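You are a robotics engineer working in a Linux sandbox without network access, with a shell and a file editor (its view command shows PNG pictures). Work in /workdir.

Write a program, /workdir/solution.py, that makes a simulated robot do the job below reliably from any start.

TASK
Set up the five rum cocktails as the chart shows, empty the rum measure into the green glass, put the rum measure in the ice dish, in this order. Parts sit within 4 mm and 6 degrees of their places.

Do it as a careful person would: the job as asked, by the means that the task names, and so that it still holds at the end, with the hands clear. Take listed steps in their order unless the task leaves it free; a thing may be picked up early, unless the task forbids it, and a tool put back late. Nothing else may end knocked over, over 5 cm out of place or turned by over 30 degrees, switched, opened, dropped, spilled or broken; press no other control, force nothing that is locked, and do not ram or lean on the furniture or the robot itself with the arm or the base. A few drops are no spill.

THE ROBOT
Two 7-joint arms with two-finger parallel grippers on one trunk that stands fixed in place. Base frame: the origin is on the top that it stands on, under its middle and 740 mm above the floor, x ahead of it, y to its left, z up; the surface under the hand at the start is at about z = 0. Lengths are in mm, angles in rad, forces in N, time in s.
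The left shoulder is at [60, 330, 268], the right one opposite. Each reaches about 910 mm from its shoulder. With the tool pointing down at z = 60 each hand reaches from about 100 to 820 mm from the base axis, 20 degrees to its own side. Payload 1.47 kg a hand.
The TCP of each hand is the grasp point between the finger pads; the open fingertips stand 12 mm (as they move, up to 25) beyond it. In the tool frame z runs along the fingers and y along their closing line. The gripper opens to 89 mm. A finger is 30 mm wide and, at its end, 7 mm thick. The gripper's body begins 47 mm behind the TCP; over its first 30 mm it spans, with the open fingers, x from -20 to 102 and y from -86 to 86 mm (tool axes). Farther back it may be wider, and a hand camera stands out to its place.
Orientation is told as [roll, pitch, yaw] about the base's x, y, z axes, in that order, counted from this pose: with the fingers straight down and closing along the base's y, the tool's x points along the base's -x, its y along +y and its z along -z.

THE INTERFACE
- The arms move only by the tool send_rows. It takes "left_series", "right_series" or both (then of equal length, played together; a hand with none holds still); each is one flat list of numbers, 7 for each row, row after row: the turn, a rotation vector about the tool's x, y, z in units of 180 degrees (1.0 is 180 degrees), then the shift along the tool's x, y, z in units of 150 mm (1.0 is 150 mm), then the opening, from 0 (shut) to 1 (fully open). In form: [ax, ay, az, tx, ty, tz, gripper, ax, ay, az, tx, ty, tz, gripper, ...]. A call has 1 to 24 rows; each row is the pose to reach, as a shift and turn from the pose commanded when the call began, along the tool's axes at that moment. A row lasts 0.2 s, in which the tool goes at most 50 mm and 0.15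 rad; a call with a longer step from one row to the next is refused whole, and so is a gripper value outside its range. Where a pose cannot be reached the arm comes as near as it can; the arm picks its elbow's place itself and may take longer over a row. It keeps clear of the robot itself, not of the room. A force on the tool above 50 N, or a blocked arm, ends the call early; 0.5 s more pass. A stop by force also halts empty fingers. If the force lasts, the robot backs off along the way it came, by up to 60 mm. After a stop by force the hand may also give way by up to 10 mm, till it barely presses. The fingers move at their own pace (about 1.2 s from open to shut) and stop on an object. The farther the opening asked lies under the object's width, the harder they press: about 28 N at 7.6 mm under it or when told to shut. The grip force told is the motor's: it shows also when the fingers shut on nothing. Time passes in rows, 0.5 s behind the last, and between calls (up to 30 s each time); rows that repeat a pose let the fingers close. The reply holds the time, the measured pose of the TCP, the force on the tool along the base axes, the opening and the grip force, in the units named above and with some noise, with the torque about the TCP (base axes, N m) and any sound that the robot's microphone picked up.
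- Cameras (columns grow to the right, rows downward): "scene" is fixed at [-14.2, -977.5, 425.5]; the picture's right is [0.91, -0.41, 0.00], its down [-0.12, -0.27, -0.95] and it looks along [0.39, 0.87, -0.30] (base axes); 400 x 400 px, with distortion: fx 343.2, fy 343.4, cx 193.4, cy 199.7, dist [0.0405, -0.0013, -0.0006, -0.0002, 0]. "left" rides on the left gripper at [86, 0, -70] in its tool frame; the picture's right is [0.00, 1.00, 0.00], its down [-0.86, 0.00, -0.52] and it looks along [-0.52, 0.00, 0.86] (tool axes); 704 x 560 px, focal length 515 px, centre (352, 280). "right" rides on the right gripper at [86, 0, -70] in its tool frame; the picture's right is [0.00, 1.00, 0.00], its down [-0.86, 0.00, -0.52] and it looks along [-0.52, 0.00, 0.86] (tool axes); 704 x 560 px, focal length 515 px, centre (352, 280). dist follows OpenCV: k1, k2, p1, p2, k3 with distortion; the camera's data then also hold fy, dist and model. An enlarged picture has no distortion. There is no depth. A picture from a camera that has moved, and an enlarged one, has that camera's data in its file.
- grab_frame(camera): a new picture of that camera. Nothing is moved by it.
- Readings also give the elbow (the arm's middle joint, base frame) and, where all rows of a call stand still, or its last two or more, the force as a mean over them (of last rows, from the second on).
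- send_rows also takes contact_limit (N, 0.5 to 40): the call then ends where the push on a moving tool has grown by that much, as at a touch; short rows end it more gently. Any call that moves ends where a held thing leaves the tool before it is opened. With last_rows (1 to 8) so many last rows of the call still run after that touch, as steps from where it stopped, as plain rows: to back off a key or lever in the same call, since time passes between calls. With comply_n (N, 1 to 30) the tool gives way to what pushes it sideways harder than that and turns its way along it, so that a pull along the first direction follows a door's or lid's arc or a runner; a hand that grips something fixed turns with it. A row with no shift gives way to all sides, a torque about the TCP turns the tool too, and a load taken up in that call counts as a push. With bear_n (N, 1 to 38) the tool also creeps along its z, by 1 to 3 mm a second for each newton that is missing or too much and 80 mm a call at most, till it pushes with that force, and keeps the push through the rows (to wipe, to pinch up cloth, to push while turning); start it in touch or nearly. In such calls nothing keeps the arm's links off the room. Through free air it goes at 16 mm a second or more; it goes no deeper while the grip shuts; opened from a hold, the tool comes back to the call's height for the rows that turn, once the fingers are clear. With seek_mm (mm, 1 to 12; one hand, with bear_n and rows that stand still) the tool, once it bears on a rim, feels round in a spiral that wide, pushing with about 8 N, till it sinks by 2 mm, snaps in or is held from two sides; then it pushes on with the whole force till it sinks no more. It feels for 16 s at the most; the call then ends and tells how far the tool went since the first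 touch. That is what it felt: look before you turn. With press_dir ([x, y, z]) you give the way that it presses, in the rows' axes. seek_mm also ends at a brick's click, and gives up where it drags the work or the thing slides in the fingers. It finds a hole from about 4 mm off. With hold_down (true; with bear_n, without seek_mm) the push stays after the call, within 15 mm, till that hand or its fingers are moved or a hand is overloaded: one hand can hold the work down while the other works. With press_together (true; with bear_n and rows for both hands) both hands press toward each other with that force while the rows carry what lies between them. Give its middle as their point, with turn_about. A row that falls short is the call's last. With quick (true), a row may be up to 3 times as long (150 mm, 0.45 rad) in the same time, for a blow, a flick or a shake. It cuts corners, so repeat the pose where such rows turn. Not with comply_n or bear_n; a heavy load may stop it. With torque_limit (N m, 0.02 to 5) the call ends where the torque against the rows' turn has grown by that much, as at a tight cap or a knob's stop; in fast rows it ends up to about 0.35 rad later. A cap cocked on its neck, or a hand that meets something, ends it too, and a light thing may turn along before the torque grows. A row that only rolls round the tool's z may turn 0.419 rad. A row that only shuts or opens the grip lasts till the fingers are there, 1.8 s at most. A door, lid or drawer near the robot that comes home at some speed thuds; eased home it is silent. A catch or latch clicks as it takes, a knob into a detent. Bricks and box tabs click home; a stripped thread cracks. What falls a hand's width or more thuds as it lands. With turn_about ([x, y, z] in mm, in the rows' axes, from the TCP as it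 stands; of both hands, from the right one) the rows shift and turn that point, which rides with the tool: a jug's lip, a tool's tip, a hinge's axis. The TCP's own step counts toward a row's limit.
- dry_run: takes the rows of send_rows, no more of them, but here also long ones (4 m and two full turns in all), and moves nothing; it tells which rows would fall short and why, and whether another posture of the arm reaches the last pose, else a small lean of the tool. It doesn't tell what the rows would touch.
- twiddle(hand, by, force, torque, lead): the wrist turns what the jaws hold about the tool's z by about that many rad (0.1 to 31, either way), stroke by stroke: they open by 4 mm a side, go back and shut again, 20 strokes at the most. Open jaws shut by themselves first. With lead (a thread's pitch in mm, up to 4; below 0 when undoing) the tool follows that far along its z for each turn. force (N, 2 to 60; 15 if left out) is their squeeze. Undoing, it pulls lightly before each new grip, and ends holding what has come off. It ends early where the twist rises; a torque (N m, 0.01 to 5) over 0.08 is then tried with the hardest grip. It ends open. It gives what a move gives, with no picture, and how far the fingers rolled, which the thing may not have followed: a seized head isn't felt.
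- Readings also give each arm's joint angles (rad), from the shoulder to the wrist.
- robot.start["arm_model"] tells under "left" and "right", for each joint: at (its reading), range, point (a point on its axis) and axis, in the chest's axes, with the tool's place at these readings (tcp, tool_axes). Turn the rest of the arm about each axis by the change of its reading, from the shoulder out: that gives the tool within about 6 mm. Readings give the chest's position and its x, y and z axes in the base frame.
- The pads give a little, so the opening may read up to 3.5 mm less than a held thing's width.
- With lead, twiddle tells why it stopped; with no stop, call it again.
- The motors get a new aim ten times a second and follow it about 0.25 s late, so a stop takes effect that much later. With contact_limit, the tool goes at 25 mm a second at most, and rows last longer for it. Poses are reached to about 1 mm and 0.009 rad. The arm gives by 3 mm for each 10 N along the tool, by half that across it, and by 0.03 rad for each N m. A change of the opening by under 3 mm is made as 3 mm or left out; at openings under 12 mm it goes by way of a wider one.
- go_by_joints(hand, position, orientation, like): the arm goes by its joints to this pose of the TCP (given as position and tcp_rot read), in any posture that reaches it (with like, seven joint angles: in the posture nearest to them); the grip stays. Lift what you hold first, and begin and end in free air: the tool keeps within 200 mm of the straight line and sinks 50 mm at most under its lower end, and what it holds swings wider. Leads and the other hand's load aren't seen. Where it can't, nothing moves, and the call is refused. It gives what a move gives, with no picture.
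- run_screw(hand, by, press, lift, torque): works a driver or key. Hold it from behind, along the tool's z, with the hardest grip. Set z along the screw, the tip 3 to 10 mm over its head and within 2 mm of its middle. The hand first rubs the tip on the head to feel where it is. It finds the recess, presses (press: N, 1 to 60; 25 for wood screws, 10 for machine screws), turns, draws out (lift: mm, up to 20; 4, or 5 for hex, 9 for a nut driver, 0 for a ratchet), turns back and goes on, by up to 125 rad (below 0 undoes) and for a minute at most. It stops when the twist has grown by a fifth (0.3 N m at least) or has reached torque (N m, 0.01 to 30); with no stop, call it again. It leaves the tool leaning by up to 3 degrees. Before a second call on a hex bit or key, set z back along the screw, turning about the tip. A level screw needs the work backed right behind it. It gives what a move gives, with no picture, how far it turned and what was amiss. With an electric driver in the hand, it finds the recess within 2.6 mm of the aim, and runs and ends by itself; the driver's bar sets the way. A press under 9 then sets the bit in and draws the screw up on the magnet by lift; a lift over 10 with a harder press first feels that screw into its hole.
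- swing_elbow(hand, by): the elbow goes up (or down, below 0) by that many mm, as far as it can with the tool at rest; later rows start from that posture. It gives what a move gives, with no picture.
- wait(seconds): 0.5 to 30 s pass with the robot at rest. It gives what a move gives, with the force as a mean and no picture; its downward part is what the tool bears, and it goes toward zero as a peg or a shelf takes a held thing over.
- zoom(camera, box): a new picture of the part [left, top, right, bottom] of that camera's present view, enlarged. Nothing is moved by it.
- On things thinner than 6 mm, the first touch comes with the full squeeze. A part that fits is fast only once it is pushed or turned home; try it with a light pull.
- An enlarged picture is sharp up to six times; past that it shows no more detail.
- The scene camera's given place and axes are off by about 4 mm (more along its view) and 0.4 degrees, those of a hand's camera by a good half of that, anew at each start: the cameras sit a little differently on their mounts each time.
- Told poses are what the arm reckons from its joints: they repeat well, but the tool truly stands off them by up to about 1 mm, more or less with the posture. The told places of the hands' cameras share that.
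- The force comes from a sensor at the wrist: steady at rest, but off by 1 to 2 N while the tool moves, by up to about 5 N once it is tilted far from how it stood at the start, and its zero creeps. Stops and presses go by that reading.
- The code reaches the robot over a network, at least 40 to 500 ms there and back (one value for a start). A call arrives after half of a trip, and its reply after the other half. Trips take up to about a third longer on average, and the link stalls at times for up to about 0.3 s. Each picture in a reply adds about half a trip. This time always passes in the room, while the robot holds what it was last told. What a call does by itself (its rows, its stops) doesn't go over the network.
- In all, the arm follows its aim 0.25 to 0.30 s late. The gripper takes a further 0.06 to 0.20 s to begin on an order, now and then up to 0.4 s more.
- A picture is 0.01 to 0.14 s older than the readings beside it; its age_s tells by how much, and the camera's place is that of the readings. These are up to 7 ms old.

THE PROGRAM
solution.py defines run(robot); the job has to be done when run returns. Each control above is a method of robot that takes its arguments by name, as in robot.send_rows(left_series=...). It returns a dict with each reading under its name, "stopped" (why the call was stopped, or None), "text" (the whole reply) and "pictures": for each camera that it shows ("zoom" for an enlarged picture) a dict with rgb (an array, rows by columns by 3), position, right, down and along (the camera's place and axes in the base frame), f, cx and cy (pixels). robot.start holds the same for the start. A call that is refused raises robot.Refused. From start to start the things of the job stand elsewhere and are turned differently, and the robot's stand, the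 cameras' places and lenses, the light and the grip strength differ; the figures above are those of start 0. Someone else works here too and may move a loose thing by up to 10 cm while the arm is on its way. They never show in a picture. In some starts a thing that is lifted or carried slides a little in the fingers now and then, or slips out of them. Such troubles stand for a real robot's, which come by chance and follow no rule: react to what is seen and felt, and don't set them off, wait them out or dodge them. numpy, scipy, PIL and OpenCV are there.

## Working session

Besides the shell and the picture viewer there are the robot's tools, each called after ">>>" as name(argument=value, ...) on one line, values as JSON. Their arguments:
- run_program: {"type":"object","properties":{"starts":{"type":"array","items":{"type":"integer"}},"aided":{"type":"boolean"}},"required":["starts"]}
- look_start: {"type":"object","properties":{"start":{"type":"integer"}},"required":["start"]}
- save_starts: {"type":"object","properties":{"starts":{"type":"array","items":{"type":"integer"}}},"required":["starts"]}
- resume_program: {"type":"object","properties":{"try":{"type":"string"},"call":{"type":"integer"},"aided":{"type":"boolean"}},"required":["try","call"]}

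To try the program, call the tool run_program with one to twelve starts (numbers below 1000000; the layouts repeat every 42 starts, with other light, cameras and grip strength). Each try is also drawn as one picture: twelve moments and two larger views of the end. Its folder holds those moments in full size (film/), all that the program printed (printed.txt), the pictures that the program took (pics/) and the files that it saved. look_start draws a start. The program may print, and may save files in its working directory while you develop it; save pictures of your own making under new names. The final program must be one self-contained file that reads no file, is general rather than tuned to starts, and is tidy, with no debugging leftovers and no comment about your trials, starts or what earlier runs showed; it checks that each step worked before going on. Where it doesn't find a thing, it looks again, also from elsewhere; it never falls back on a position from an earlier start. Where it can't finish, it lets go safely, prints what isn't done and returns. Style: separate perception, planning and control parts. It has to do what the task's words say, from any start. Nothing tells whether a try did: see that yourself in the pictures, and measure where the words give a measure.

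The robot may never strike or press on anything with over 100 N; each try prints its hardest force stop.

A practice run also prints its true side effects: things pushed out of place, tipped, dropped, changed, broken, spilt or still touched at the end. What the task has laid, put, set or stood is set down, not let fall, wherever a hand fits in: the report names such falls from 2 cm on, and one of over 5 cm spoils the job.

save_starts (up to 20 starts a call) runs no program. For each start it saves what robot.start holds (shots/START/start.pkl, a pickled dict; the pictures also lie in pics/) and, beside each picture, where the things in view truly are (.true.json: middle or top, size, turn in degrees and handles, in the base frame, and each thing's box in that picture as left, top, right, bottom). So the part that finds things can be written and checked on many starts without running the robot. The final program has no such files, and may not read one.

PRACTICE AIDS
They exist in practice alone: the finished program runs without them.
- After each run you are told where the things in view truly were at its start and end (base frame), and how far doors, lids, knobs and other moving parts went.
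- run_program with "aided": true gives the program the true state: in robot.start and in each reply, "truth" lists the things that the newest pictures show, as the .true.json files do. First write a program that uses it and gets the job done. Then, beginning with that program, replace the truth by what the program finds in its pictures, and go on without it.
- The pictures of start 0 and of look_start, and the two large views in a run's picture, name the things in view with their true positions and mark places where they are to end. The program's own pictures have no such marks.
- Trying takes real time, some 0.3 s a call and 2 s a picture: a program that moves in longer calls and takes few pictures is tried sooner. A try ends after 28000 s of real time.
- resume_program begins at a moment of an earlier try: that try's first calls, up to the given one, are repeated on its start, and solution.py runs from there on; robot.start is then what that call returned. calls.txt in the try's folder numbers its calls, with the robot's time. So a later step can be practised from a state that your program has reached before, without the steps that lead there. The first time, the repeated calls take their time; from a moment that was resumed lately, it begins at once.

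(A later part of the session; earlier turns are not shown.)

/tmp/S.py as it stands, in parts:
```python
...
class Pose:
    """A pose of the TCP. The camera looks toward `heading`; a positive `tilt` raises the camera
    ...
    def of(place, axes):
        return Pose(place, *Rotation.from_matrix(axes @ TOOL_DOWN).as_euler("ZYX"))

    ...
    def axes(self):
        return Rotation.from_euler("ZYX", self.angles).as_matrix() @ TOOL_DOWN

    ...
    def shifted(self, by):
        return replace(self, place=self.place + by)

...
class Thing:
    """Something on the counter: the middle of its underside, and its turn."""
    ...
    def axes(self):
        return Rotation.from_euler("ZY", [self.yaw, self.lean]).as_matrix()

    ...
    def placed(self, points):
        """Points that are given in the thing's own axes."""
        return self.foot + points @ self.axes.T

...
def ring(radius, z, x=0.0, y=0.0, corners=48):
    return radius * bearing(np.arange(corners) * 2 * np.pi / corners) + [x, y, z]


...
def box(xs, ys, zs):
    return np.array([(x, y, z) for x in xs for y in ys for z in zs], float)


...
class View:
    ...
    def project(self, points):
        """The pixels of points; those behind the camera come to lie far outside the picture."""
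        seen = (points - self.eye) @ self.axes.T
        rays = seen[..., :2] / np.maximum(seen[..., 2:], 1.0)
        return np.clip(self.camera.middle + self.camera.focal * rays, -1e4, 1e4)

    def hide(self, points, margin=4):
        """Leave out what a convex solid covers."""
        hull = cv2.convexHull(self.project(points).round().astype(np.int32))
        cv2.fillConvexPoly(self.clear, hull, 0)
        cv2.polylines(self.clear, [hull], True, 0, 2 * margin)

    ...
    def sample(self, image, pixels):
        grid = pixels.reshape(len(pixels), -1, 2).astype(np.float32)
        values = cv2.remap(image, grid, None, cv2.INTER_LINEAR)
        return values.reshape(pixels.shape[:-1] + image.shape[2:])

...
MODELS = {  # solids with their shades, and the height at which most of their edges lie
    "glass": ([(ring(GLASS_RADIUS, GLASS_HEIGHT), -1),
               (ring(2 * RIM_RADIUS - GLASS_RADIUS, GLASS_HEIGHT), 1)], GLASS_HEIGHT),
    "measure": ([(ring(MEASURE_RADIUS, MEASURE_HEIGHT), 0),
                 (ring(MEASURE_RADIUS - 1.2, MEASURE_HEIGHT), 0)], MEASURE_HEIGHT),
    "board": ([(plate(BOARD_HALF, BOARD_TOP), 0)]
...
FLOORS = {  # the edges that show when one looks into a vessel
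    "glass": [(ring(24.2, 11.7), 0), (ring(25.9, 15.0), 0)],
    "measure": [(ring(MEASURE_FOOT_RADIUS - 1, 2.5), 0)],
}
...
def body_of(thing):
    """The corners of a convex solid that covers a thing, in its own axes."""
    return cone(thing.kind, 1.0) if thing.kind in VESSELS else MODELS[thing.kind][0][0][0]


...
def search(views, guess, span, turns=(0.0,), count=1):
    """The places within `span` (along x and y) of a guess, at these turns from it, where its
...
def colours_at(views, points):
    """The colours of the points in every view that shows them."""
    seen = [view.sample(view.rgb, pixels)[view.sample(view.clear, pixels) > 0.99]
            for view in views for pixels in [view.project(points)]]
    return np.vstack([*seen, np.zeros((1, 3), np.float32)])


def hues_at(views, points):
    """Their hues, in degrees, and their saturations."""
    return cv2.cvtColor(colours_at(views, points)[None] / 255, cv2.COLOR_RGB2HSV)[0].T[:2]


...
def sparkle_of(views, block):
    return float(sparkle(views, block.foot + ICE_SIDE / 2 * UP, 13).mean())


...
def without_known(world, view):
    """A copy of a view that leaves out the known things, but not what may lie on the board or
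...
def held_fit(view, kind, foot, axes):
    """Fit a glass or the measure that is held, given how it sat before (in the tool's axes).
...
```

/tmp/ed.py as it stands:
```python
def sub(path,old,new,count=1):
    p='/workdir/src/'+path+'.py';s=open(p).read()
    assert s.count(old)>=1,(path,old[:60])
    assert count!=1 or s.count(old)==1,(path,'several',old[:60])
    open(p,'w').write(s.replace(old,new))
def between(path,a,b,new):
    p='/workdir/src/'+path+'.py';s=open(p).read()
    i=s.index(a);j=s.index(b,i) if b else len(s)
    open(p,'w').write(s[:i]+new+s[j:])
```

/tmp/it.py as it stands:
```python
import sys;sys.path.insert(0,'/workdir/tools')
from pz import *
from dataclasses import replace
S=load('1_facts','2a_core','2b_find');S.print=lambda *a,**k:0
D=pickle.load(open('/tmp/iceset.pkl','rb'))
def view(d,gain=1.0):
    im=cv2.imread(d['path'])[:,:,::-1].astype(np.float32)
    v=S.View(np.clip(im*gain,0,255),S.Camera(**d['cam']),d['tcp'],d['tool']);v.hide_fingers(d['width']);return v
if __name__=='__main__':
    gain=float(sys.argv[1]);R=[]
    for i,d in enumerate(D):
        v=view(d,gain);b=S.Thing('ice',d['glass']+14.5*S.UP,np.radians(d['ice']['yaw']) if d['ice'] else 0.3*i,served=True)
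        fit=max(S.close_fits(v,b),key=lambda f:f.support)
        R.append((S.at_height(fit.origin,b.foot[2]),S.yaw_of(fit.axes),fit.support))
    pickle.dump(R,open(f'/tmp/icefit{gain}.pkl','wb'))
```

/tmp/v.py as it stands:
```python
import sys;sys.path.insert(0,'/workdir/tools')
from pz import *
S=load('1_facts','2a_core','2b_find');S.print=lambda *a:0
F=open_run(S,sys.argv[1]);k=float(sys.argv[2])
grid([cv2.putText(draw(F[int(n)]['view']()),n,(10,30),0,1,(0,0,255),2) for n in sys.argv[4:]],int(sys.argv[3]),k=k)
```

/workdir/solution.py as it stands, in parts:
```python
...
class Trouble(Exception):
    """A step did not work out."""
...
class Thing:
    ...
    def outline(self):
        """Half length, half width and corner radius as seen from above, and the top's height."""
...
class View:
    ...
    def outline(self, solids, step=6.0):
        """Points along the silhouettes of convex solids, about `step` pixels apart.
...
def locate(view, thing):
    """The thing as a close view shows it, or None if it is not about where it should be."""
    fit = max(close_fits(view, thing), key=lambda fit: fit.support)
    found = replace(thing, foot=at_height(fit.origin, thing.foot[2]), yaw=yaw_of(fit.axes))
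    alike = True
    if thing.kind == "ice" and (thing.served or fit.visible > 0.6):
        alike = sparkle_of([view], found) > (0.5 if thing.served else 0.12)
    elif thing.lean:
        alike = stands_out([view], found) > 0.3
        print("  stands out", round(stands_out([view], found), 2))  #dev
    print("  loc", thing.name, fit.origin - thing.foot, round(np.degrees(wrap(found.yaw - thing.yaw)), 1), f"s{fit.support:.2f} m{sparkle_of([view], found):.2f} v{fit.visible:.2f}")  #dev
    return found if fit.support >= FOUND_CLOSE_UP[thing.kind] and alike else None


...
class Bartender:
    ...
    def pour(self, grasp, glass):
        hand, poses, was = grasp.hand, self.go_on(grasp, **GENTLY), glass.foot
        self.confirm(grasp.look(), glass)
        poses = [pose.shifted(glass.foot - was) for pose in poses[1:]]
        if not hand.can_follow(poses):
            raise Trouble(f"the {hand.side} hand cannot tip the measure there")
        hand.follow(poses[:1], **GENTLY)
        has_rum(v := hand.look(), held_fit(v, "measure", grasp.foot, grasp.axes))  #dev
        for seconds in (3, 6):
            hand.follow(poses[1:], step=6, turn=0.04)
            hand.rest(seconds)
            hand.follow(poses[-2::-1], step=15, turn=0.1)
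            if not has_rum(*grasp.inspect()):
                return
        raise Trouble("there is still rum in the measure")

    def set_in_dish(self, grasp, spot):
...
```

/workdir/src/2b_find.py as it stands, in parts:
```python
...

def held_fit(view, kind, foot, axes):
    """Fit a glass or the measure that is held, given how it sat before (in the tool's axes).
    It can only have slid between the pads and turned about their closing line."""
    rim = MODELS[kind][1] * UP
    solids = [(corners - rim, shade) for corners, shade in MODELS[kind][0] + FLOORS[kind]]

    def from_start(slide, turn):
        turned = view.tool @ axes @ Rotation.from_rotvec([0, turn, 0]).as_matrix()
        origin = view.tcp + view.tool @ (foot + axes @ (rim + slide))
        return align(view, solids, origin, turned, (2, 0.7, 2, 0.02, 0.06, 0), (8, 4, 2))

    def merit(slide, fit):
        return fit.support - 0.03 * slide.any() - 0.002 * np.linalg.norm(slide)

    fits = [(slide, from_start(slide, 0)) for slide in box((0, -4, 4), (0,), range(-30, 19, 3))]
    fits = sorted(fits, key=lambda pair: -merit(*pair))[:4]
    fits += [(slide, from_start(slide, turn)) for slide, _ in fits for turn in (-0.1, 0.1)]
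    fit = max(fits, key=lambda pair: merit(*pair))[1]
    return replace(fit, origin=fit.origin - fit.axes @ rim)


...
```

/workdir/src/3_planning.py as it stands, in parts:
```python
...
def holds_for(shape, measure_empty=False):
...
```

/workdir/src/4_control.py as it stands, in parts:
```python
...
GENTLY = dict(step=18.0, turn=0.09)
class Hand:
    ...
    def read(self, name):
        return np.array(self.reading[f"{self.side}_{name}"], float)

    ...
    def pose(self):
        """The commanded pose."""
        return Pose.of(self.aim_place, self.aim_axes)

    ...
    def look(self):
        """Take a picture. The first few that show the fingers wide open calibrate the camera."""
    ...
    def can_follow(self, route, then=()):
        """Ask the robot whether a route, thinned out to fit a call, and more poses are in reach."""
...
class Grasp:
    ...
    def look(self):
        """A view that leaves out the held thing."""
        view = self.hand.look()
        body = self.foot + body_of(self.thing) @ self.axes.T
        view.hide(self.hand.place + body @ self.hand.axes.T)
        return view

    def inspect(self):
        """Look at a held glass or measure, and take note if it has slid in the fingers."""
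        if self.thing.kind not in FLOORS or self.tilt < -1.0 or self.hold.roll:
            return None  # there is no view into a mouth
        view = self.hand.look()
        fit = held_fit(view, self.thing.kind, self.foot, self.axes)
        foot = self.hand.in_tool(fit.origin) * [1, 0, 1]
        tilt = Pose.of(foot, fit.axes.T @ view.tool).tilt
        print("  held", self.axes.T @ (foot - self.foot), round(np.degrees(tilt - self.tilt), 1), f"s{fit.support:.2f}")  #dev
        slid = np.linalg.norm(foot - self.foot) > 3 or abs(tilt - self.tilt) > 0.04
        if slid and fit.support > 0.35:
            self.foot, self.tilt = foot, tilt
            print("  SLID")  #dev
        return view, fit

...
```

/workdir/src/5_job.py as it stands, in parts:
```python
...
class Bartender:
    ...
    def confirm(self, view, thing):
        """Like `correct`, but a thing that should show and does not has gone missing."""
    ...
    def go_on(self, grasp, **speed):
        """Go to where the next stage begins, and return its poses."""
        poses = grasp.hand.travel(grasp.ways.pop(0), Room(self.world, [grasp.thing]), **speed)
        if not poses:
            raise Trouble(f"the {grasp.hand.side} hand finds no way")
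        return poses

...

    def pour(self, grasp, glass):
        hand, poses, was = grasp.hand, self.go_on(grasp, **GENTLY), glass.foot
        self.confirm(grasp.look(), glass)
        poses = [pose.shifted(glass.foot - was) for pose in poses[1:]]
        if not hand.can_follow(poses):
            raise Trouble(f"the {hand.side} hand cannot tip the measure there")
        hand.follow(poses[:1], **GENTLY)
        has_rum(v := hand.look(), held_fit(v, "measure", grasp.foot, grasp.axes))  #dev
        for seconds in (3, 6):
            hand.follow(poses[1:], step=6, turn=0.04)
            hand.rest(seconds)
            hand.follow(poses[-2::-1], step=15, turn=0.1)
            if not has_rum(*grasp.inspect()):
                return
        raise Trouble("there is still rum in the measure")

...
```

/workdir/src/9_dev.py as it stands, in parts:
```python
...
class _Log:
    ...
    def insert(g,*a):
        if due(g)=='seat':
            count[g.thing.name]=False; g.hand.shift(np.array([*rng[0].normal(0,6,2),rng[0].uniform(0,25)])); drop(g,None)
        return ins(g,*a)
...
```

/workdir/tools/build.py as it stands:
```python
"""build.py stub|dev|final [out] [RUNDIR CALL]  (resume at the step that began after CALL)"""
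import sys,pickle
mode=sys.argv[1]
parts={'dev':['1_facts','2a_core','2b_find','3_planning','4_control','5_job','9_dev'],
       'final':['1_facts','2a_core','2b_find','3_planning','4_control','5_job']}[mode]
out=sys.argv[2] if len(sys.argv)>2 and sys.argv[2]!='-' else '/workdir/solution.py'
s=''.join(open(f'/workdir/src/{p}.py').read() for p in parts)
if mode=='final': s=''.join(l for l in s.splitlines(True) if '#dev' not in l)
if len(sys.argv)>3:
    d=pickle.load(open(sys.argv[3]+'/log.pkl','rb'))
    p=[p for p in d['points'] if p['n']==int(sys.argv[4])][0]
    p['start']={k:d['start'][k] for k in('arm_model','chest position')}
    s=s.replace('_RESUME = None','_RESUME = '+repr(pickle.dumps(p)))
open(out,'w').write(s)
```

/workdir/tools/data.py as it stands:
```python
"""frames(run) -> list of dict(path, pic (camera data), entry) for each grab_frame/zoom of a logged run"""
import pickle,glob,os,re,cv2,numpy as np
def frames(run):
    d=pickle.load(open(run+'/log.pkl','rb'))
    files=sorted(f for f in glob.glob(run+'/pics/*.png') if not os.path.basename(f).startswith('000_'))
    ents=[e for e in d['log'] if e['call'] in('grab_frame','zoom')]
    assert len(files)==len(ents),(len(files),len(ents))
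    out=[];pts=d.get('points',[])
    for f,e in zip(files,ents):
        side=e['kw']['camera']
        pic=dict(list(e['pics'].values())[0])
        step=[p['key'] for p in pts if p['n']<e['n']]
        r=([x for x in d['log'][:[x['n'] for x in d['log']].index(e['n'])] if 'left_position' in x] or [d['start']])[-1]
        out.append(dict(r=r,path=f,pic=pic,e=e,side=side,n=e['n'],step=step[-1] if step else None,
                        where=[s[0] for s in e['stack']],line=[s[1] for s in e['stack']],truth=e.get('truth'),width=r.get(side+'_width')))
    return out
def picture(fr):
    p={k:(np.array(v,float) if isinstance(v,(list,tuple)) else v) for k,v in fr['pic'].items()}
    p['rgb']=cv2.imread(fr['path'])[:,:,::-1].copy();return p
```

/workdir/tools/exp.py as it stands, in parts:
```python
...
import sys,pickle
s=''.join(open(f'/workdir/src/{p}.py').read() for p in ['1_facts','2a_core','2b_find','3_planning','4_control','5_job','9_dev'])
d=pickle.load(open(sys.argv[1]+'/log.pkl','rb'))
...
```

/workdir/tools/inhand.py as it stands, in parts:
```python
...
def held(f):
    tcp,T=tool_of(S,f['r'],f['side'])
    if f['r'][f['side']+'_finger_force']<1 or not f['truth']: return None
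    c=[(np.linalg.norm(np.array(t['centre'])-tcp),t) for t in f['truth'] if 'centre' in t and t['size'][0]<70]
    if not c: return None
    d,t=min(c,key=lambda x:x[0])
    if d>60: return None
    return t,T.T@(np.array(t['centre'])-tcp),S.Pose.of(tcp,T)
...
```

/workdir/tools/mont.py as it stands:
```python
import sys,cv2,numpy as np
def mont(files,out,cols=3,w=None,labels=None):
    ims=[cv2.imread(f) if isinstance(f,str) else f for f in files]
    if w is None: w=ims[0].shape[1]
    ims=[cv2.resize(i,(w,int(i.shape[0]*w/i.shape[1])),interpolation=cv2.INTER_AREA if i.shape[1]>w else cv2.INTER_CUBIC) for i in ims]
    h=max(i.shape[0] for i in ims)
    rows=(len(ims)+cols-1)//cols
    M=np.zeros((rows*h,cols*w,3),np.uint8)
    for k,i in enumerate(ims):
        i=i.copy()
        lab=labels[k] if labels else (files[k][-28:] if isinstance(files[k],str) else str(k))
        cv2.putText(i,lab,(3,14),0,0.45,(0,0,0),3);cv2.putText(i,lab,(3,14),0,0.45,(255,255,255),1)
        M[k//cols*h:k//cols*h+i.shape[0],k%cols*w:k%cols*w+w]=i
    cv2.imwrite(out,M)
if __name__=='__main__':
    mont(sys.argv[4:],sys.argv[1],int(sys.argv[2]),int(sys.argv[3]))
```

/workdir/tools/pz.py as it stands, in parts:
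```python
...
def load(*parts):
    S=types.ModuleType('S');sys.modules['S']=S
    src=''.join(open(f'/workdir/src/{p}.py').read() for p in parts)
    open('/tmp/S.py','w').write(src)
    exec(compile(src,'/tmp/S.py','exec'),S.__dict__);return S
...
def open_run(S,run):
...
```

```bash
cd /workdir && cat > /tmp/it2.py <<'EOF'
import sys;sys.path.insert(0,'/tmp')
from it import *
def sat(v,P): return S.hues_at([v],P)[1][:-1]
for gain in(1.0,1.3):
    R=pickle.load(open(f'/tmp/icefit{gain}.pkl','rb'));A=[]
    for d,(foot,yaw,sup) in zip(D,R):
        v=view(d,gain);b=S.Thing('ice',foot,yaw,served=True)
        top=b.placed(S.box(*[np.linspace(-10,10,7)]*2,(31,)))
        mid=b.placed(S.box(*[np.linspace(-10,10,7)]*2,(15.5,)))
        floor=d['glass']+S.ring(22.5,14.5,corners=48)
        w=S.without_known.__globals__['copy'](v);w.clear=v.clear.copy();w.hide(b.placed(S.body_of(b)),1)
        sf=sat(w,floor);sm=sat(v,mid)
        A.append([bool(d['ice']),sup,S.sparkle_of([v],b),np.median(sat(v,top)),np.median(sm),np.median(sf) if len(sf) else np.nan,np.mean(S.colours_at([v],mid)[:-1].min(1)>235),d['slant']])
    A=np.array(A,float);pos=A[:,0]>0
    pickle.dump(A,open(f'/tmp/icefeat{gain}.pkl','wb'))
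    for j,nm in enumerate(['support','sparkle','sat top','sat mid','sat floor','clipped'],1):
        print(gain,f'{nm:10}','ice',np.nanquantile(A[pos,j],[0,.01,.05,.5,.95,.99,1]),' empty',np.nanquantile(A[~pos,j],[0,.01,.05,.5,.95,.99,1]))
    ok=(A[:,1]>=0.33)&(A[:,2]>0.5);print('now: ice rejected',(~ok&pos).sum(),'of',pos.sum(),'empty accepted',(ok&~pos).sum(),'of',(~pos).sum())
    print('empties with support>.3',[(D[i]['run'][-6:],D[i]['n'],D[i]['colour'][0],*A[i,1:].round(2).tolist()) for i in np.flatnonzero(~pos&(A[:,1]>0.3))][:12])
EOF
python3 /tmp/it2.py
```

```text
1.0 support    ice [0.39 0.4  0.43 0.52 0.68 0.72 0.75]  empty [0.14 0.16 0.2  0.26 0.3  0.35 0.41]
1.0 sparkle    ice [0.04 0.11 0.53 0.66 0.73 0.75 0.77]  empty [0.06 0.07 0.15 0.22 0.35 0.41 0.44]
1.0 sat top    ice [0.   0.   0.04 0.18 0.43 0.57 0.59]  empty [0.04 0.1  0.18 0.42 0.71 0.76 0.76]
1.0 sat mid    ice [0.   0.   0.04 0.2  0.45 0.57 0.59]  empty [0.01 0.01 0.09 0.42 0.71 0.76 0.77]
1.0 sat floor  ice [0.08 0.15 0.2  0.44 0.67 0.74 0.77]  empty [0.02 0.06 0.12 0.41 0.71 0.76 0.77]
1.0 clipped    ice [0.   0.   0.   0.   0.28 0.92 1.  ]  empty [0.   0.   0.   0.   0.34 0.67 0.8 ]
now: ice rejected 20 of 466 empty accepted 0 of 166
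empties with support>.3 [('tart33', 215, 'b', 0.35, 0.31, 0.46, 0.22, 0.2, 0.0, 40.68), ('tart46', 214, 'b', 0.34, 0.4, 0.48, 0.22, 0.18, 0.0, 40.04), ('tart49', 215, 'b', 0.41, 0.36, 0.43, 0.32, 0.22, 0.0, 40.12), ('tart56', 241, 'o', 0.32, 0.35, 0.38, 0.59, 0.57, 0.0, 40.85), ('art100', 214, 'b', 0.31, 0.38, 0.42, 0.24, 0.19, 0.0, 40.18), ('tart69', 200, 'b', 0.36, 0.28, 0.49, 0.28, 0.21, 0.0, 40.24), ('tart71', 216, 'b', 0.31, 0.26, 0.45, 0.45, 0.35, 0.0, 18.25), ('art238', 253, 'o', 0.31, 0.06, 0.47, 0.46, 0.39, 0.0, 15.25)]
1.3 support    ice [0.33 0.38 0.42 0.52 0.68 0.72 0.77]  empty [0.14 0.15 0.2  0.27 0.32 0.38 0.44]
1.3 sparkle    ice [0.   0.03 0.26 0.66 0.75 0.77 0.78]  empty [0.06 0.07 0.13 0.23 0.39 0.43 0.5 ]
1.3 sat top    ice [0.   0.   0.   0.15 0.37 0.5  0.56]  empty [0.   0.03 0.17 0.4  0.67 0.71 0.72]
1.3 sat mid    ice [0.   0.   0.   0.16 0.38 0.52 0.57]  empty [0.   0.   0.   0.37 0.67 0.71 0.72]
1.3 sat floor  ice [0.02 0.09 0.19 0.43 0.64 0.71 0.73]  empty [0.   0.   0.1  0.37 0.68 0.73 0.74]
1.3 clipped    ice [0.   0.   0.   0.14 0.84 1.   1.  ]  empty [0.   0.   0.   0.   0.63 0.9  0.96]
now: ice rejected 57 of 466 empty accepted 0 of 166
empties with support>.3 [('tart12', 214, 'b', 0.3, 0.32, 0.33, 0.33, 0.38, 0.0, 18.66), ('tart33', 215, 'b', 0.38, 0.36, 0.45, 0.22, 0.2, 0.0, 40.68), ('tart44', 213, 'b', 0.31, 0.24, 0.34, 0.34, 0.21, 0.0, 17.79), ('tart46', 214, 'b', 0.37, 0.44, 0.45, 0.22, 0.17, 0.0, 40.04), ('tart49', 215, 'b', 0.44, 0.42, 0.43, 0.32, 0.22, 0.0, 40.12), ('tart51', 210, 'b', 0.32, 0.13, 0.22, 0.1, 0.12, 0.43, 35.92), ('tart56', 241, 'o', 0.34, 0.41, 0.38, 0.56, 0.55, 0.0, 40.85), ('art100', 214, 'b', 0.35, 0.43, 0.43, 0.24, 0.19, 0.0, 40.18), ('tart69', 200, 'b', 0.39, 0.33, 0.49, 0.28, 0.21, 0.0, 40.24), ('tart71', 216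, 'b', 0.32, 0.3, 0.45, 0.45, 0.33, 0.0, 18.25), ('art238', 253, 'o', 0.32, 0.07, 0.33, 0.32, 0.29, 0.0, 15.25)]
```

```bash
cd /workdir && cat > /tmp/mg.py <<'EOF'
import glob,re,numpy as np,sys
from collections import defaultdict
np.set_printoptions(precision=2,suppress=True,linewidth=170)
L=defaultdict(list);rum=defaultdict(list);held=[]
for f in sorted(sum((glob.glob(f'/workdir/runs/{p}*/log.txt') for p in sys.argv[1:]),[])):
    step='';nr=0;lines=open(f).read().split('\n');ins=False
    for l in lines:
        if '== ' in l: step=l.split('== ')[1].split()[0];ins=False
        m=re.search(r'loc (.*?) \[(.*?)\] (\S+) s(\S+) m(\S+) v(\S+)',l)
        if m:
            nm=m[1].split()[-1] if 'glass' in m[1] else m[1]
            if step=='add_ice' and nm=='glass': ins=True
            if step=='garnish' and nm=='glass': ins=True
            if float(m[6])>=0.3 or nm=='board': L[nm+(' served' if ins and nm not in('glass',) else '')].append((float(m[4]),float(m[5]),f.split('/')[-2]+l.split()[0]))
        m=re.search(r'  rum (\S+)',l)
        if m: rum[min(nr,1)].append(float(m[1]));nr+=1
        m=re.search(r'held .* s(\S+)',l)
        if m: held.append(float(m[1]))
for k in sorted(L):
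    s=np.array([x[0] for x in L[k]]);print(f'{k:17}{len(s):5}',np.quantile(s,[0,.01,.03,.1,.5]),[x[2][4:].replace('start','')+f' {x[0]}' for x in sorted(L[k])[:4]])
a=np.array([x[:2] for x in L['ice']]);print('loose ice with m<0.25',a[a[:,1]<0.25].tolist())
for k in rum: print('rum','before' if k==0 else 'after',len(rum[k]),np.quantile(rum[k],[0,.05,.5,.95,1]))
print('held',np.quantile(held,[0,.01,.05,.5]))
EOF
python3 /tmp/mg.py 038 041 043 045 050
```

```text
board              487 [0.54 0.59 0.62 0.65 0.76] ['51[139] 0.54', '45[84] 0.54', '33[85] 0.54', '55[137] 0.58']
dish               217 [0.67 0.72 0.78 0.86 0.9 ] ['315[480] 0.67', '39[190] 0.69', '44[476] 0.72', '3[486] 0.73']
dish served          2 [0.88 0.88 0.88 0.88 0.89] ['238[269] 0.88', '238[284] 0.9']
glass             1665 [0.04 0.45 0.59 0.66 0.77] ['50[100] 0.04', '15[100] 0.05', '101[66] 0.05', '302[38] 0.05']
ice                324 [0.09 0.23 0.27 0.36 0.54] ['238[448] 0.09', '238[602] 0.1', '238[586] 0.1', '12[255] 0.23']
ice served         330 [0.38 0.39 0.4  0.45 0.55] ['238[263] 0.38', '238[271] 0.39', '55[210] 0.39', '238[302] 0.39']
lemon               96 [0.56 0.62 0.67 0.71 0.8 ] ['37[419] 0.56', '13[406] 0.62', '71[396] 0.66', '50[467] 0.67']
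lemon served        48 [0.67 0.69 0.71 0.75 0.81] ['12[457] 0.67', '38[470] 0.71', '18[436] 0.72', '54[451] 0.74']
lime               188 [0.45 0.5  0.54 0.57 0.72] ['31[297] 0.45', '78[304] 0.47', '12[338] 0.51', '12[307] 0.51']
lime served         94 [0.66 0.68 0.72 0.76 0.82] ['44[316] 0.66', '57[343] 0.68', '92[341] 0.7', '13[315] 0.72']
measure            185 [0.39 0.4  0.44 0.49 0.7 ] ['92[521] 0.39', '40[465] 0.39', '12[535] 0.4', '307[517] 0.42']
orange              96 [0.58 0.61 0.65 0.69 0.79] ['12[377] 0.58', '31[358] 0.61', '316[365] 0.64', '307[396] 0.65']
orange served       48 [0.46 0.54 0.64 0.69 0.78] ['316[386] 0.46', '38[418] 0.63', '102[420] 0.65', '13[373] 0.67']
pineapple           96 [0.43 0.49 0.52 0.58 0.73] ['3[389] 0.43', '302[458] 0.49', '307[422] 0.52', '43[386] 0.52']
pineapple served    48 [0.53 0.55 0.58 0.63 0.72] ['92[437] 0.53', '31[450] 0.57', '37[412] 0.59', '78[417] 0.62']
rack               232 [0.33 0.36 0.49 0.64 0.76] ['36[276] 0.33', '31[297] 0.34', '78[304] 0.34', '3[296] 0.42']
loose ice with m<0.25 [[0.23, 0.13], [0.23, 0.1], [0.25, 0.14], [0.26, 0.08], [0.27, 0.14], [0.27, 0.18], [0.36, 0.1], [0.32, 0.19], [0.52, 0.24], [0.26, 0.16], [0.6, 0.14], [0.36, 0.06], [0.32, 0.02], [0.34, 0.15], [0.31, 0.1], [0.29, 0.14], [0.39, 0.18], [0.37, 0.09], [0.31, 0.12], [0.24, 0.23], [0.09, 0.17], [0.37, 0.16], [0.32, 0.17], [0.44, 0.15], [0.33, 0.23], [0.44, 0.18], [0.35, 0.18], [0.28, 0.22], [0.33, 0.19], [0.29, 0.2], [0.47, 0.14], [0.29, 0.14], [0.47, 0.23], [0.1, 0.22], [0.1, 0.17], [0.47, 0.21], [0.45, 0.18], [0.3, 0.22], [0.26, 0.08]]
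rum before 48 [0.02 0.09 0.24 0.34 0.37]
rum after 48 [0.02 0.04 0.07 0.12 0.25]
held [0.15 0.2  0.42 0.52]
```

```bash
cd /workdir && for f in runs/0{38,41,43,45,50}*/log.txt; do echo $(echo $f | cut -d/ -f2) $(grep "  rum" $f | tr -d '\n' | sed 's/  rum//g'); done | awk '$5>0.09 || NF>5' ; grep -B3 -A3 "  rum" runs/050_start316/log.txt | cut -c1-120
```

```text
[448]   loc measure [0.44 0.89 0.65] 0.0 s0.86 m0.14 v1.00
[450]   loc measure [0.08 0.64 0.94] 0.0 s0.75 m0.16 v0.92
[458]   loc green glass [-0.67  0.18  0.94] 0.0 s0.67 m0.61 v0.74
[461]   rum 0.22
[466]   held [-0.13  0.    1.01] -0.6 s0.61
[466]   rum 0.05
[470]   ELBOW 402 144 541
[471]   held [-0.09  0.    0.93] -0.5 s0.74
[472]   out of sight dish
```

```bash
cd /workdir && for f in runs/0{38,41,43,45,50}*/log.txt; do echo $(echo $f | cut -d/ -f2) $(grep "  rum" $f | tr '\n' ' ' | sed 's/  rum//g'); done | awk '$5>0.09 || NF>5'
```

```text
038_start36 [459] 0.34 [464] 0.1
043_start48 [442] 0.32 [447] 0.1
043_start51 [439] 0.23 [444] 0.11
043_start52 [508] 0.33 [513] 0.25
043_start53 [435] 0.23 [440] 0.17
045_start100 [470] 0.35 [475] 0.11
045_start78 [472] 0.37 [477] 0.1
050_start303 [442] 0.21 [447] 0.11
050_start312 [454] 0.24 [459] 0.12
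```

```bash
cd /workdir && python3 /tmp/v.py runs/043_start52 0.7 2 508 513 && cp /tmp/o.png /tmp/a.png && python3 /tmp/v.py runs/043_start53 0.7 2 435 440 && python3 -c "
import cv2,numpy as np
cv2.imwrite('/tmp/o.png',np.vstack([cv2.imread('/tmp/a.png'),cv2.imread('/tmp/o.png')]))"; grep -B2 -A2 "  rum" runs/043_start52/log.txt | cut -c1-120
```

```text
[495]   loc measure [0.32 0.25 0.11] 0.0 s0.67 m0.13 v0.78
[505]   loc green glass [0.03 0.97 0.62] 0.0 s0.60 m0.26 v0.62
[508]   rum 0.33
[513]   held [0.18 0.   1.33] -0.3 s0.51
[513]   rum 0.25
[517]   held [-0.14  0.    0.34] 0.1 s0.66
[518]   out of sight dish
```

View /tmp/o.png

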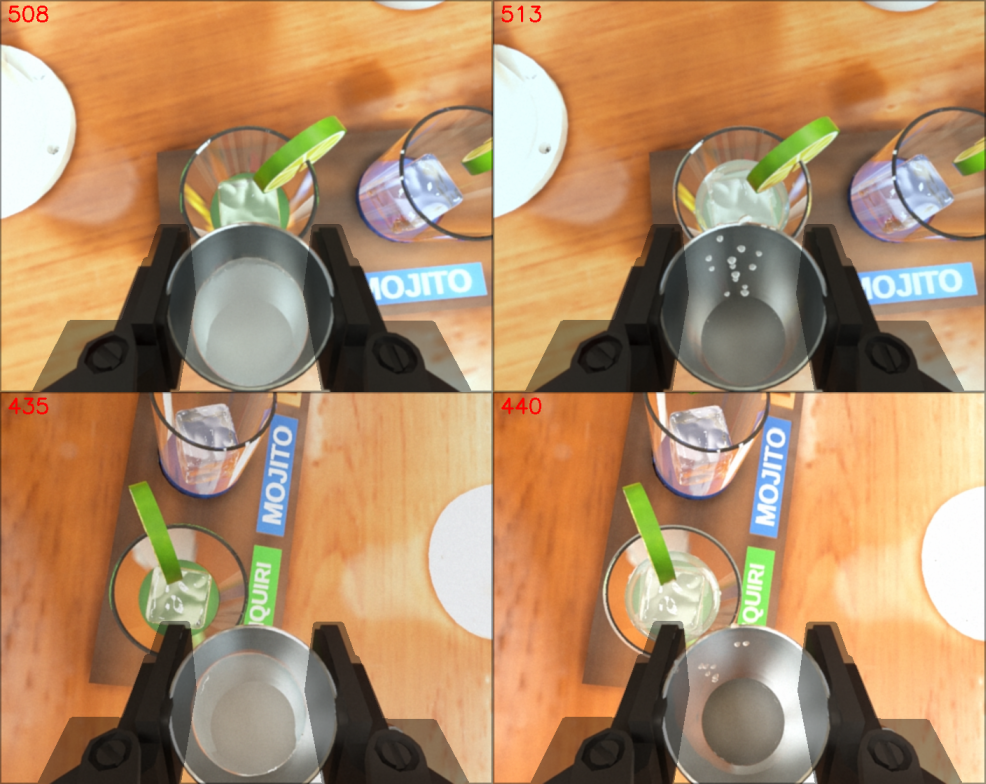

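```bash
cd /workdir && cat > /tmp/rumt.py <<'EOF'
import sys;sys.path.insert(0,'/workdir/tools')
from pz import *
import re
S=load('1_facts','2a_core','2b_find','3_planning');S.print=lambda *a,**k:0
out=[]
for run in sorted(glob.glob('/workdir/runs/0[345]*')):
    name=run.split('/')[-1]
    if name[:3] not in('038','041','043','044','045','050'): continue
    txt=open(run+'/log.txt').read()
    ns=[(int(a),float(b)) for a,b in re.findall(r'\[(\d+)\]   rum (\S+)',txt)]
    if len(ns)<2: continue
    tilt=float([m for m in re.findall(r'\[(\d+)\] plan \w+ (\S+)',txt) if int(m[0])<ns[0][0]][-1][1])
    F=open_run(S,run);h=S.holds_for('measure')[0];row=[]
    for n,sc in ns[:2]:
        v=F[n]['view']();fit=S.held_fit(v,'measure',h.foot(tilt),h.axes(tilt))
        P=fit.origin+np.vstack([S.ring(r,2.5,corners=2*r) for r in(3,6,9,12)])@fit.axes.T
        px=v.project(P);row.append((v.sample(v.rgb,px),sc,fit.support))
    (a,sa,fa),(b,sb,fb)=row
    print(f'{name:13} tilt {tilt:5} edge {sa:.2f} {sb:.2f} fit {fa:.2f} {fb:.2f} floor {np.median(a):4.0f} {np.median(b):4.0f} diff {np.median(np.abs(a-b).mean(1)):4.0f}',flush=True)
EOF
python3 /tmp/rumt.py
```

```text
038_start12   tilt  0.95 edge 0.22 0.05 fit 0.56 0.59 floor  225  238 diff   13
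038_start19   tilt  0.95 edge 0.24 0.05 fit 0.54 0.52 floor  250  233 diff   17
038_start20   tilt  0.95 edge 0.25 0.07 fit 0.51 0.58 floor  227  230 diff    3
038_start29   tilt  0.95 edge 0.31 0.09 fit 0.55 0.71 floor  171  171 diff    3
038_start3    tilt  0.95 edge 0.17 0.09 fit 0.41 0.59 floor  153  139 diff   14
038_start36   tilt   0.8 edge 0.34 0.10 fit 0.46 0.58 floor  255  255 diff    0
038_start37   tilt  0.95 edge 0.23 0.05 fit 0.50 0.58 floor  230  249 diff   18
038_start38   tilt  0.95 edge 0.25 0.08 fit 0.42 0.62 floor  146  134 diff   12
038_start39   tilt  0.95 edge 0.23 0.05 fit 0.55 0.65 floor  152  134 diff   17
038_start40   tilt  0.95 edge 0.28 0.07 fit 0.61 0.60 floor  237  235 diff    2
038_start41   tilt  0.95 edge 0.28 0.07 fit 0.47 0.66 floor  194  234 diff   38
041_start18   tilt  -0.8 edge 0.02 0.02 fit 0.18 0.19 floor  130  133 diff    4
041_start31   tilt  0.95 edge 0.23 0.08 fit 0.38 0.63 floor  200  189 diff   10
041_start33   tilt  0.95 edge 0.24 0.06 fit 0.47 0.72 floor  194  171 diff   25
041_start42   tilt  0.95 edge 0.24 0.08 fit 0.46 0.67 floor  160  136 diff   23
041_start43   tilt  0.95 edge 0.25 0.09 fit 0.38 0.54 floor  232  239 diff    7
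041_start44   tilt  -0.8 edge 0.03 0.04 fit 0.20 0.19 floor  131  149 diff   20
041_start45   tilt  0.95 edge 0.26 0.07 fit 0.44 0.54 floor  187  103 diff   89
041_start46   tilt  0.95 edge 0.22 0.08 fit 0.62 0.70 floor  255  244 diff    9
041_start47   tilt  0.95 edge 0.25 0.06 fit 0.45 0.67 floor  137  106 diff   33
043_start48   tilt  0.95 edge 0.32 0.10 fit 0.54 0.71 floor  188  198 diff   11
043_start49   tilt  0.95 edge 0.22 0.04 fit 0.61 0.62 floor  243  239 diff    4
043_start50   tilt  0.95 edge 0.21 0.07 fit 0.50 0.63 floor  166  143 diff   22
043_start51   tilt  0.95 edge 0.23 0.11 fit 0.62 0.74 floor  216  233 diff   14
043_start52   tilt   1.1 edge 0.33 0.25 fit 0.50 0.48 floor  177  111 diff   66
043_start53   tilt  0.95 edge 0.23 0.17 fit 0.46 0.67 floor  158  118 diff   41
043_start54   tilt  0.95 edge 0.22 0.07 fit 0.55 0.58 floor  255  248 diff    7
043_start55   tilt  0.95 edge 0.29 0.09 fit 0.52 0.75 floor  178  196 diff   21
043_start56   tilt  0.95 edge 0.16 0.04 fit 0.55 0.61 floor  237  237 diff    3
043_start57   tilt  0.95 edge 0.28 0.08 fit 0.39 0.60 floor  148  120 diff   27
044_start58   tilt   1.1 edge 0.25 0.12 fit 0.47 0.57 floor  130   96 diff   34
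044_start59   tilt  0.95 edge 0.38 0.07 fit 0.46 0.62 floor  134  111 diff   23
044_start60   tilt  -0.8 edge 0.03 0.05 fit 0.26 0.27 floor  154  156 diff    2
044_start61   tilt  0.95 edge 0.25 0.07 fit 0.48 0.62 floor  228  255 diff   25
044_start62   tilt  0.95 edge 0.24 0.06 fit 0.53 0.63 floor  234  210 diff   23
044_start63   tilt  0.95 edge 0.25 0.08 fit 0.43 0.67 floor  140   88 diff   51
045_start100  tilt   0.8 edge 0.35 0.11 fit 0.48 0.61 floor  240  238 diff    2
045_start101  tilt  0.95 edge 0.20 0.08 fit 0.42 0.70 floor  159  115 diff   47
045_start102  tilt   0.8 edge 0.32 0.07 fit 0.44 0.45 floor  251  255 diff    3
045_start105  tilt  0.95 edge 0.22 0.05 fit 0.45 0.52 floor  159  166 diff   10
045_start69   tilt  0.95 edge 0.22 0.07 fit 0.48 0.52 floor  254  254 diff    2
045_start71   tilt  0.95 edge 0.25 0.09 fit 0.44 0.57 floor  192  160 diff   34
045_start78   tilt   0.8 edge 0.37 0.10 fit 0.39 0.63 floor  234  239 diff    6
045_start86   tilt  -0.8 edge 0.05 0.05 fit 0.20 0.19 floor  137  153 diff   17
045_start92   tilt  0.95 edge 0.32 0.08 fit 0.42 0.61 floor  163   88 diff   73
050_start13   tilt  0.95 edge 0.26 0.07 fit 0.55 0.68 floor  218  200 diff   19
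050_start302  tilt  0.95 edge 0.25 0.04 fit 0.44 0.60 floor  163  137 diff   24
050_start303  tilt  0.95 edge 0.21 0.11 fit 0.54 0.68 floor  185  169 diff   15
050_start307  tilt  0.95 edge 0.25 0.08 fit 0.51 0.61 floor  181  154 diff   30
050_start308  tilt  0.95 edge 0.26 0.07 fit 0.53 0.55 floor  255  191 diff   63
050_start309  tilt  0.95 edge 0.22 0.05 fit 0.58 0.75 floor  177  179 diff    7
050_start312  tilt   0.8 edge 0.24 0.12 fit 0.61 0.69 floor  254  202 diff   53
050_start315  tilt  0.95 edge 0.19 0.07 fit 0.44 0.67 floor  125   94 diff   30
050_start316  tilt  0.95 edge 0.22 0.05 fit 0.40 0.62 floor  149  124 diff   25
```

```bash
cd /workdir && for f in runs/0{38,41,43,44,45,50}*/log.txt; do awk -v f=$f '/== /{s=$3} /held/{h=$0} /SLID/{print f, s, h}' $f; done | cut -c1-140 | head -30
cat > /tmp/e3.py <<'EOF'
import sys; sys.path.insert(0,'/tmp')
from ed import *
sub('2b_find','''    if thing.kind == "ice" and (thing.served or fit.visible > 0.6):
        alike = sparkle_of([view], found) > (0.5 if thing.served else 0.12)
''','''    if thing.kind == "ice" and (thing.served or fit.visible > 0.6):
        # Glare may leave nothing of a block but its outline.
        alike = fit.support > 0.45 or sparkle_of([view], found) > (0.5 if thing.served else 0.12)
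''')
sub('5_job','''        for seconds in (3, 6):
''','''        tilt = grasp.tilt
        for seconds in (3, 6):
''')
sub('5_job','''        raise Trouble("there is still rum in the measure")
''','''        if abs(grasp.tilt - tilt) > 0.1:  # else it was tipped past level, and only drops show
            raise Trouble("the measure has turned in the fingers, and there is rum left in it")
''')
sub('9_dev','''            s.n+=1
''','''            s.n+=1
            if _GAIN and name=='grab_frame':
                for p in r['pictures'].values():
                    im=p['rgb'].astype(np.float32)*_GAIN[0]
                    if _GAIN[1]: im=cv2.GaussianBlur(im,(0,0),_GAIN[1])
                    p['rgb']=np.clip(im+np.random.default_rng(s.n).normal(0,_GAIN[2],im.shape),0,255).astype(np.uint8)
''')
sub('9_dev','''_RESUME = None
''','''_RESUME = None
_GAIN = None
''')
EOF
python3 /tmp/e3.py && python3 tools/build.py dev && sed -i 's/^_GAIN = None/_GAIN = (1.22, 0, 0)/' solution.py && grep -n "^_GAIN" solution.py
```

```text
runs/038_start29/log.txt place_glass [180]   held [ 1.26  0.   -3.23] 0.2 s0.56
runs/038_start3/log.txt place_glass [169]   held [ 2.36  0.   -7.04] 0.2 s0.50
runs/038_start39/log.txt place_glass [79]   held [  0.42   0.   -18.18] -0.6 s0.53
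runs/038_start39/log.txt add_rum [476]   held [-3.12  0.   -9.91] -0.0 s0.65
runs/041_start15/log.txt place_glass [79]   held [ -0.84   0.   -23.  ] -1.0 s0.47
runs/041_start15/log.txt place_glass [121]   held [  1.01   0.   -18.38] -0.4 s0.52
runs/041_start31/log.txt place_glass [49]   held [  0.76   0.   -16.83] 0.3 s0.47
runs/041_start31/log.txt place_glass [147]   held [ 0.5  0.  -3.6] 0.1 s0.46
runs/041_start42/log.txt add_rum [470]   held [-3.08  0.    0.87] -3.9 s0.68
runs/041_start45/log.txt place_glass [172]   held [ 1.09  0.   -4.47] 0.4 s0.53
runs/041_start45/log.txt add_rum [466]   held [-4.33  0.    0.95] -3.1 s0.50
runs/041_start45/log.txt add_rum [470]   held [-0.94  0.    4.14] -2.2 s0.68
runs/043_start51/log.txt place_glass [107]   held [0.95 0.   5.17] -0.2 s0.50
runs/044_start60/log.txt add_rum [273]   held [-0.22  0.   -0.82] 4.3 s0.38
runs/044_start60/log.txt add_rum [311]   held [1.06 0.   3.16] 1.4 s0.57
runs/044_start60/log.txt add_rum [340]   held [-0.26  0.   -0.84] 4.3 s0.43
runs/044_start61/log.txt add_ice [50]   held [ 0.23  0.   -5.27] -0.1 s0.46
runs/044_start62/log.txt add_rum [283]   held [-0.38  0.   -0.52] 4.0 s0.42
runs/044_start63/log.txt add_ice [46]   held [ -1.82   0.   -10.58] -1.1 s0.50
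runs/044_start63/log.txt add_rum [235]   held [-2.66  0.    0.99] -2.7 s0.67
runs/045_start105/log.txt place_glass [104]   held [ 3.08  0.   -2.81] 0.9 s0.46
runs/045_start78/log.txt place_glass [146]   held [ 1.21  0.   -5.8 ] -0.1 s0.44
runs/045_start86/log.txt add_rum [479]   held [-0.49  0.   -0.71] 4.0 s0.40
runs/045_start86/log.txt add_rum [483]   held [-1.25  0.    1.15] 2.8 s0.41
runs/050_start308/log.txt add_rum [601]   held [-5.65  0.   -0.71] -5.2 s0.69
runs/050_start312/log.txt add_rum [459]   held [-2.93  0.   -0.28] -3.7 s0.68
runs/050_start315/log.txt place_glass [75]   held [-5.2   0.   -5.67] -7.1 s0.37
runs/050_start315/log.txt place_glass [79]   held [3.29 0.   6.71] 4.4 s0.43
2212:_GAIN = (1.22, 0, 0)
```

```bash
cd /workdir && sed -n '/== add_rum/,$p' runs/038_start39/log.txt | cut -c1-120 | head -16; cat > /tmp/pre.py <<'EOF'
import sys;sys.path.insert(0,'/workdir/tools')
from pz import *
import re
S=load('1_facts','2a_core','2b_find','3_planning');S.print=lambda *a,**k:0
for run in sorted(glob.glob('/workdir/runs/0[345]*')):
    name=run.split('/')[-1]
    if name[:3] not in('038','041','043','044','045','050'): continue
    txt=open(run+'/log.txt').read()
    ns=[(int(a),float(b)) for a,b in re.findall(r'\[(\d+)\]   rum (\S+)',txt)]
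    if len(ns)<2: continue
    tilt=float([m for m in re.findall(r'\[(\d+)\] plan \w+ (\S+)',txt) if int(m[0])<ns[0][0]][-1][1])
    F=open_run(S,run);h=S.holds_for('measure')[0];row=[]
    first=max(n for n in F if n<ns[0][0])
    for n in(first,ns[1][0]):
        v=F[n]['view']();fit=S.held_fit(v,'measure',h.foot(tilt),h.axes(tilt))
        mouth=v.tool.T@(fit.origin+56*fit.axes[:,2]-v.tcp);e=h.axes(tilt).T@(mouth-h.foot(tilt))-[0,0,56]
        row.append(f'{e[0]:5.1f} {e[2]:5.1f} {np.degrees(S.Pose.of(mouth,fit.axes.T@v.tool).tilt-tilt):5.1f} s{fit.support:.2f}')
    if max(abs(float(x)) for r in row for x in r.split()[:3])>2.5: print(f'{name:13} {tilt:5}',' | '.join(row),flush=True)
EOF
python3 /tmp/pre.py
```

```text
[445] == add_rum
[453] plan left 0.95 1.78
[457]   loc measure [-0.52  1.72  0.53] 0.0 s0.94 m0.16 v1.00
[459]   loc measure [0.3  0.3  0.66] 0.0 s0.80 m0.15 v0.83
[468]   loc green glass [ 0.01 -0.47  0.43] 0.0 s0.72 m0.63 v0.79
[471]   rum 0.23
[476]   held [-3.12  0.   -9.91] -0.0 s0.65
[476]   SLID
[476]   rum 0.05
[480]   held [-0.01  0.   -0.1 ] -0.0 s0.69
[481]   out of sight dish
[483]   loc dish [-0.5  -0.61  0.74] 0.1 s0.89 m0.00 v0.46
[484]   held [ 0.    0.   -0.03] -0.0 s0.70
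[488]   insert [0. 0. 0.] [0.06 0.34 0.52] [ 0.6 -1.4 -0.5]
[491]   loc measure [-0.23  0.72  0.85] 0.0 s0.83 m0.27 v1.00
[491] == stand_clear
038_start3     0.95  -0.4  -0.6   5.7 s0.37 |   0.5  -0.0  -1.1 s0.59
038_start36     0.8  -0.1   1.9   3.0 s0.62 |   0.0   2.5  -0.3 s0.58
038_start39    0.95  -2.8 -10.1   1.5 s0.55 |  -2.8 -10.1  -0.0 s0.65
041_start18    -0.8  -1.2  -1.0  -3.2 s0.18 |  -2.9  -0.5  -2.5 s0.19
041_start31    0.95   0.0   2.0   3.9 s0.34 |  -0.3   0.4  -0.2 s0.63
041_start33    0.95  -0.7   3.1   1.7 s0.50 |  -1.1   1.5   0.1 s0.72
041_start44    -0.8  -3.9  -0.3  -1.4 s0.19 |  -4.3  -0.3  -0.2 s0.19
041_start45    0.95  -0.9   1.1  -2.6 s0.44 |  -1.4  -0.3  -3.0 s0.54
043_start48    0.95  -0.8  -0.2   7.2 s0.57 |   0.5   1.0   0.1 s0.71
044_start60    -0.8  -4.5  -1.0   4.2 s0.40 |  -4.5   0.4   1.7 s0.27
044_start61    0.95   0.9   1.1   3.3 s0.47 |   1.2   0.7  -0.6 s0.62
044_start63    0.95   0.1   2.5   1.3 s0.41 |   0.1   0.6  -2.7 s0.67
045_start100    0.8  -0.8   0.1   3.4 s0.59 |  -0.1   1.2  -0.4 s0.61
045_start102    0.8   0.1   1.0  -4.7 s0.31 |   0.0   1.8  -0.0 s0.45
045_start69    0.95   0.7   4.2   2.7 s0.47 |   0.8   0.1   0.2 s0.52
045_start71    0.95  -0.1   3.7   1.8 s0.46 |  -0.3  -0.3  -0.3 s0.57
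045_start78     0.8  -1.0   1.0   7.8 s0.48 |   0.1   1.4  -0.8 s0.63
045_start86    -0.8  -3.4   0.0   1.5 s0.20 |  -2.8  -0.1   0.6 s0.19
050_start308   0.95  -0.5   0.1   2.2 s0.52 |  -2.5  -1.8  -3.5 s0.55
050_start312    0.8  -0.4   1.9   2.2 s0.60 |  -0.0   0.4  -3.8 s0.69
050_start315   0.95  -0.2   0.9   2.9 s0.47 |  -0.0   0.6   0.0 s0.67
050_start316   0.95   0.3   0.4   4.0 s0.38 |   0.8   0.9  -0.5 s0.62
```

```bash
cd /workdir && cat > /tmp/e4.py <<'EOF'
import sys; sys.path.insert(0,'/tmp')
from ed import *
sub('2b_find','def held_fit(view, kind, foot, axes):','def held_fit(view, kind, foot, axes, may_turn):')
sub('2b_find','''    solids = [(corners - rim, shade) for corners, shade in MODELS[kind][0] + FLOORS[kind]]
''','''    solids = [(corners - rim, shade) for corners, shade in MODELS[kind][0] + FLOORS[kind]]
    leeway, turns = (2, 0.7, 2, 0.02, 0.06 * may_turn, 0), (-0.1, 0.1) * may_turn
''')
sub('2b_find','(2, 0.7, 2, 0.02, 0.06, 0), (8, 4, 2))','leeway, (8, 4, 2))')
sub('2b_find','for turn in (-0.1, 0.1)]','for turn in turns]')
sub('4_control','def inspect(self):','def inspect(self, may_turn=True):')
sub('4_control','self.foot, self.axes)\n        foot = self','self.foot, self.axes, may_turn)\n        foot = self')
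between('5_job','    def pour(','        if not hand.can_follow(poses)','''    def pour(self, grasp, glass):
        """The planned poses are corrected for where the glass is and how the measure sits."""
        hand, poses = grasp.hand, self.go_on(grasp, **GENTLY)
        tilt, glass_was = grasp.tilt, glass.foot
        grasp.inspect(may_turn=False)  # the floor, which tells the tilt, is dim under the rum
        self.confirm(grasp.look(), glass)
        slide = grasp.foot - grasp.hold.foot(tilt)
        poses = [pose.shifted(glass.foot - glass_was - pose.axes @ slide) for pose in poses[1:]]
''')
sub('5_job','''        tilt = grasp.tilt
        for seconds''','''        for seconds''')
sub('5_job','grasp.foot, grasp.axes))  #dev','grasp.foot, grasp.axes, True))  #dev')
sub('5_job','abs(grasp.tilt - tilt) > 0.1:','abs(grasp.tilt - tilt) > 0.2:')
EOF
python3 /tmp/e4.py; sed -i 's/h.axes(tilt))$/h.axes(tilt),n!=first)/; s/>2.5: print/>2.9: print/' /tmp/pre.py; python3 /tmp/pre.py
```

```text
038_start12    0.95   2.2   7.3  -0.0 s0.50 |  -0.0   0.7  -0.7 s0.59
038_start29    0.95   1.3   3.1  -0.0 s0.40 |   0.5   0.6  -0.2 s0.71
038_start37    0.95   2.2   8.8  -0.0 s0.50 |   0.2   1.8  -0.7 s0.58
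038_start39    0.95  -2.7 -10.2  -0.0 s0.48 |  -2.8 -10.1  -0.0 s0.65
038_start40    0.95   3.4   8.2  -0.0 s0.53 |   1.0   0.3  -0.7 s0.60
038_start41    0.95   1.0   4.3  -0.0 s0.44 |  -0.2   0.6  -0.3 s0.66
041_start18    -0.8  -4.1  -0.1   0.0 s0.16 |  -2.9  -0.5  -2.5 s0.19
041_start43    0.95   2.4   6.0  -0.0 s0.52 |   0.7   1.0  -0.4 s0.54
041_start44    -0.8  -4.4  -0.3   0.0 s0.18 |  -4.3  -0.3  -0.2 s0.19
041_start45    0.95  -0.6   3.0  -0.0 s0.37 |  -1.4  -0.3  -3.0 s0.54
041_start46    0.95   1.3   4.4  -0.0 s0.49 |   0.3   1.4  -0.5 s0.70
041_start47    0.95   1.3   7.5  -0.0 s0.39 |  -1.0   0.6  -0.4 s0.67
043_start49    0.95   2.9   7.9  -0.0 s0.49 |   0.4   1.0  -0.3 s0.62
043_start51    0.95   0.4   4.3  -0.0 s0.49 |  -1.0   0.6   0.1 s0.74
044_start60    -0.8   4.0  -3.4   0.0 s0.19 |  -4.5   0.4   1.7 s0.27
045_start100    0.8   0.6   8.3  -0.0 s0.35 |  -0.1   1.2  -0.4 s0.61
045_start71    0.95   0.1   3.4  -0.0 s0.39 |  -0.3  -0.3  -0.3 s0.57
045_start78     0.8   0.4   9.2  -0.0 s0.37 |   0.1   1.4  -0.8 s0.63
045_start92    0.95   0.7   3.4  -0.0 s0.36 |  -0.3   0.6  -0.2 s0.61
050_start302   0.95   1.5   3.3  -0.0 s0.42 |   0.6   0.7  -0.6 s0.60
050_start307   0.95   1.4   3.1  -0.0 s0.40 |   0.4  -0.1   0.0 s0.61
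050_start308   0.95  -0.4  -0.1  -0.0 s0.39 |  -2.5  -1.8  -3.5 s0.55
050_start309   0.95   1.0   6.9  -0.0 s0.40 |  -0.9   0.9   0.0 s0.75
050_start312    0.8   0.7   5.2  -0.0 s0.37 |  -0.0   0.4  -3.8 s0.69
```

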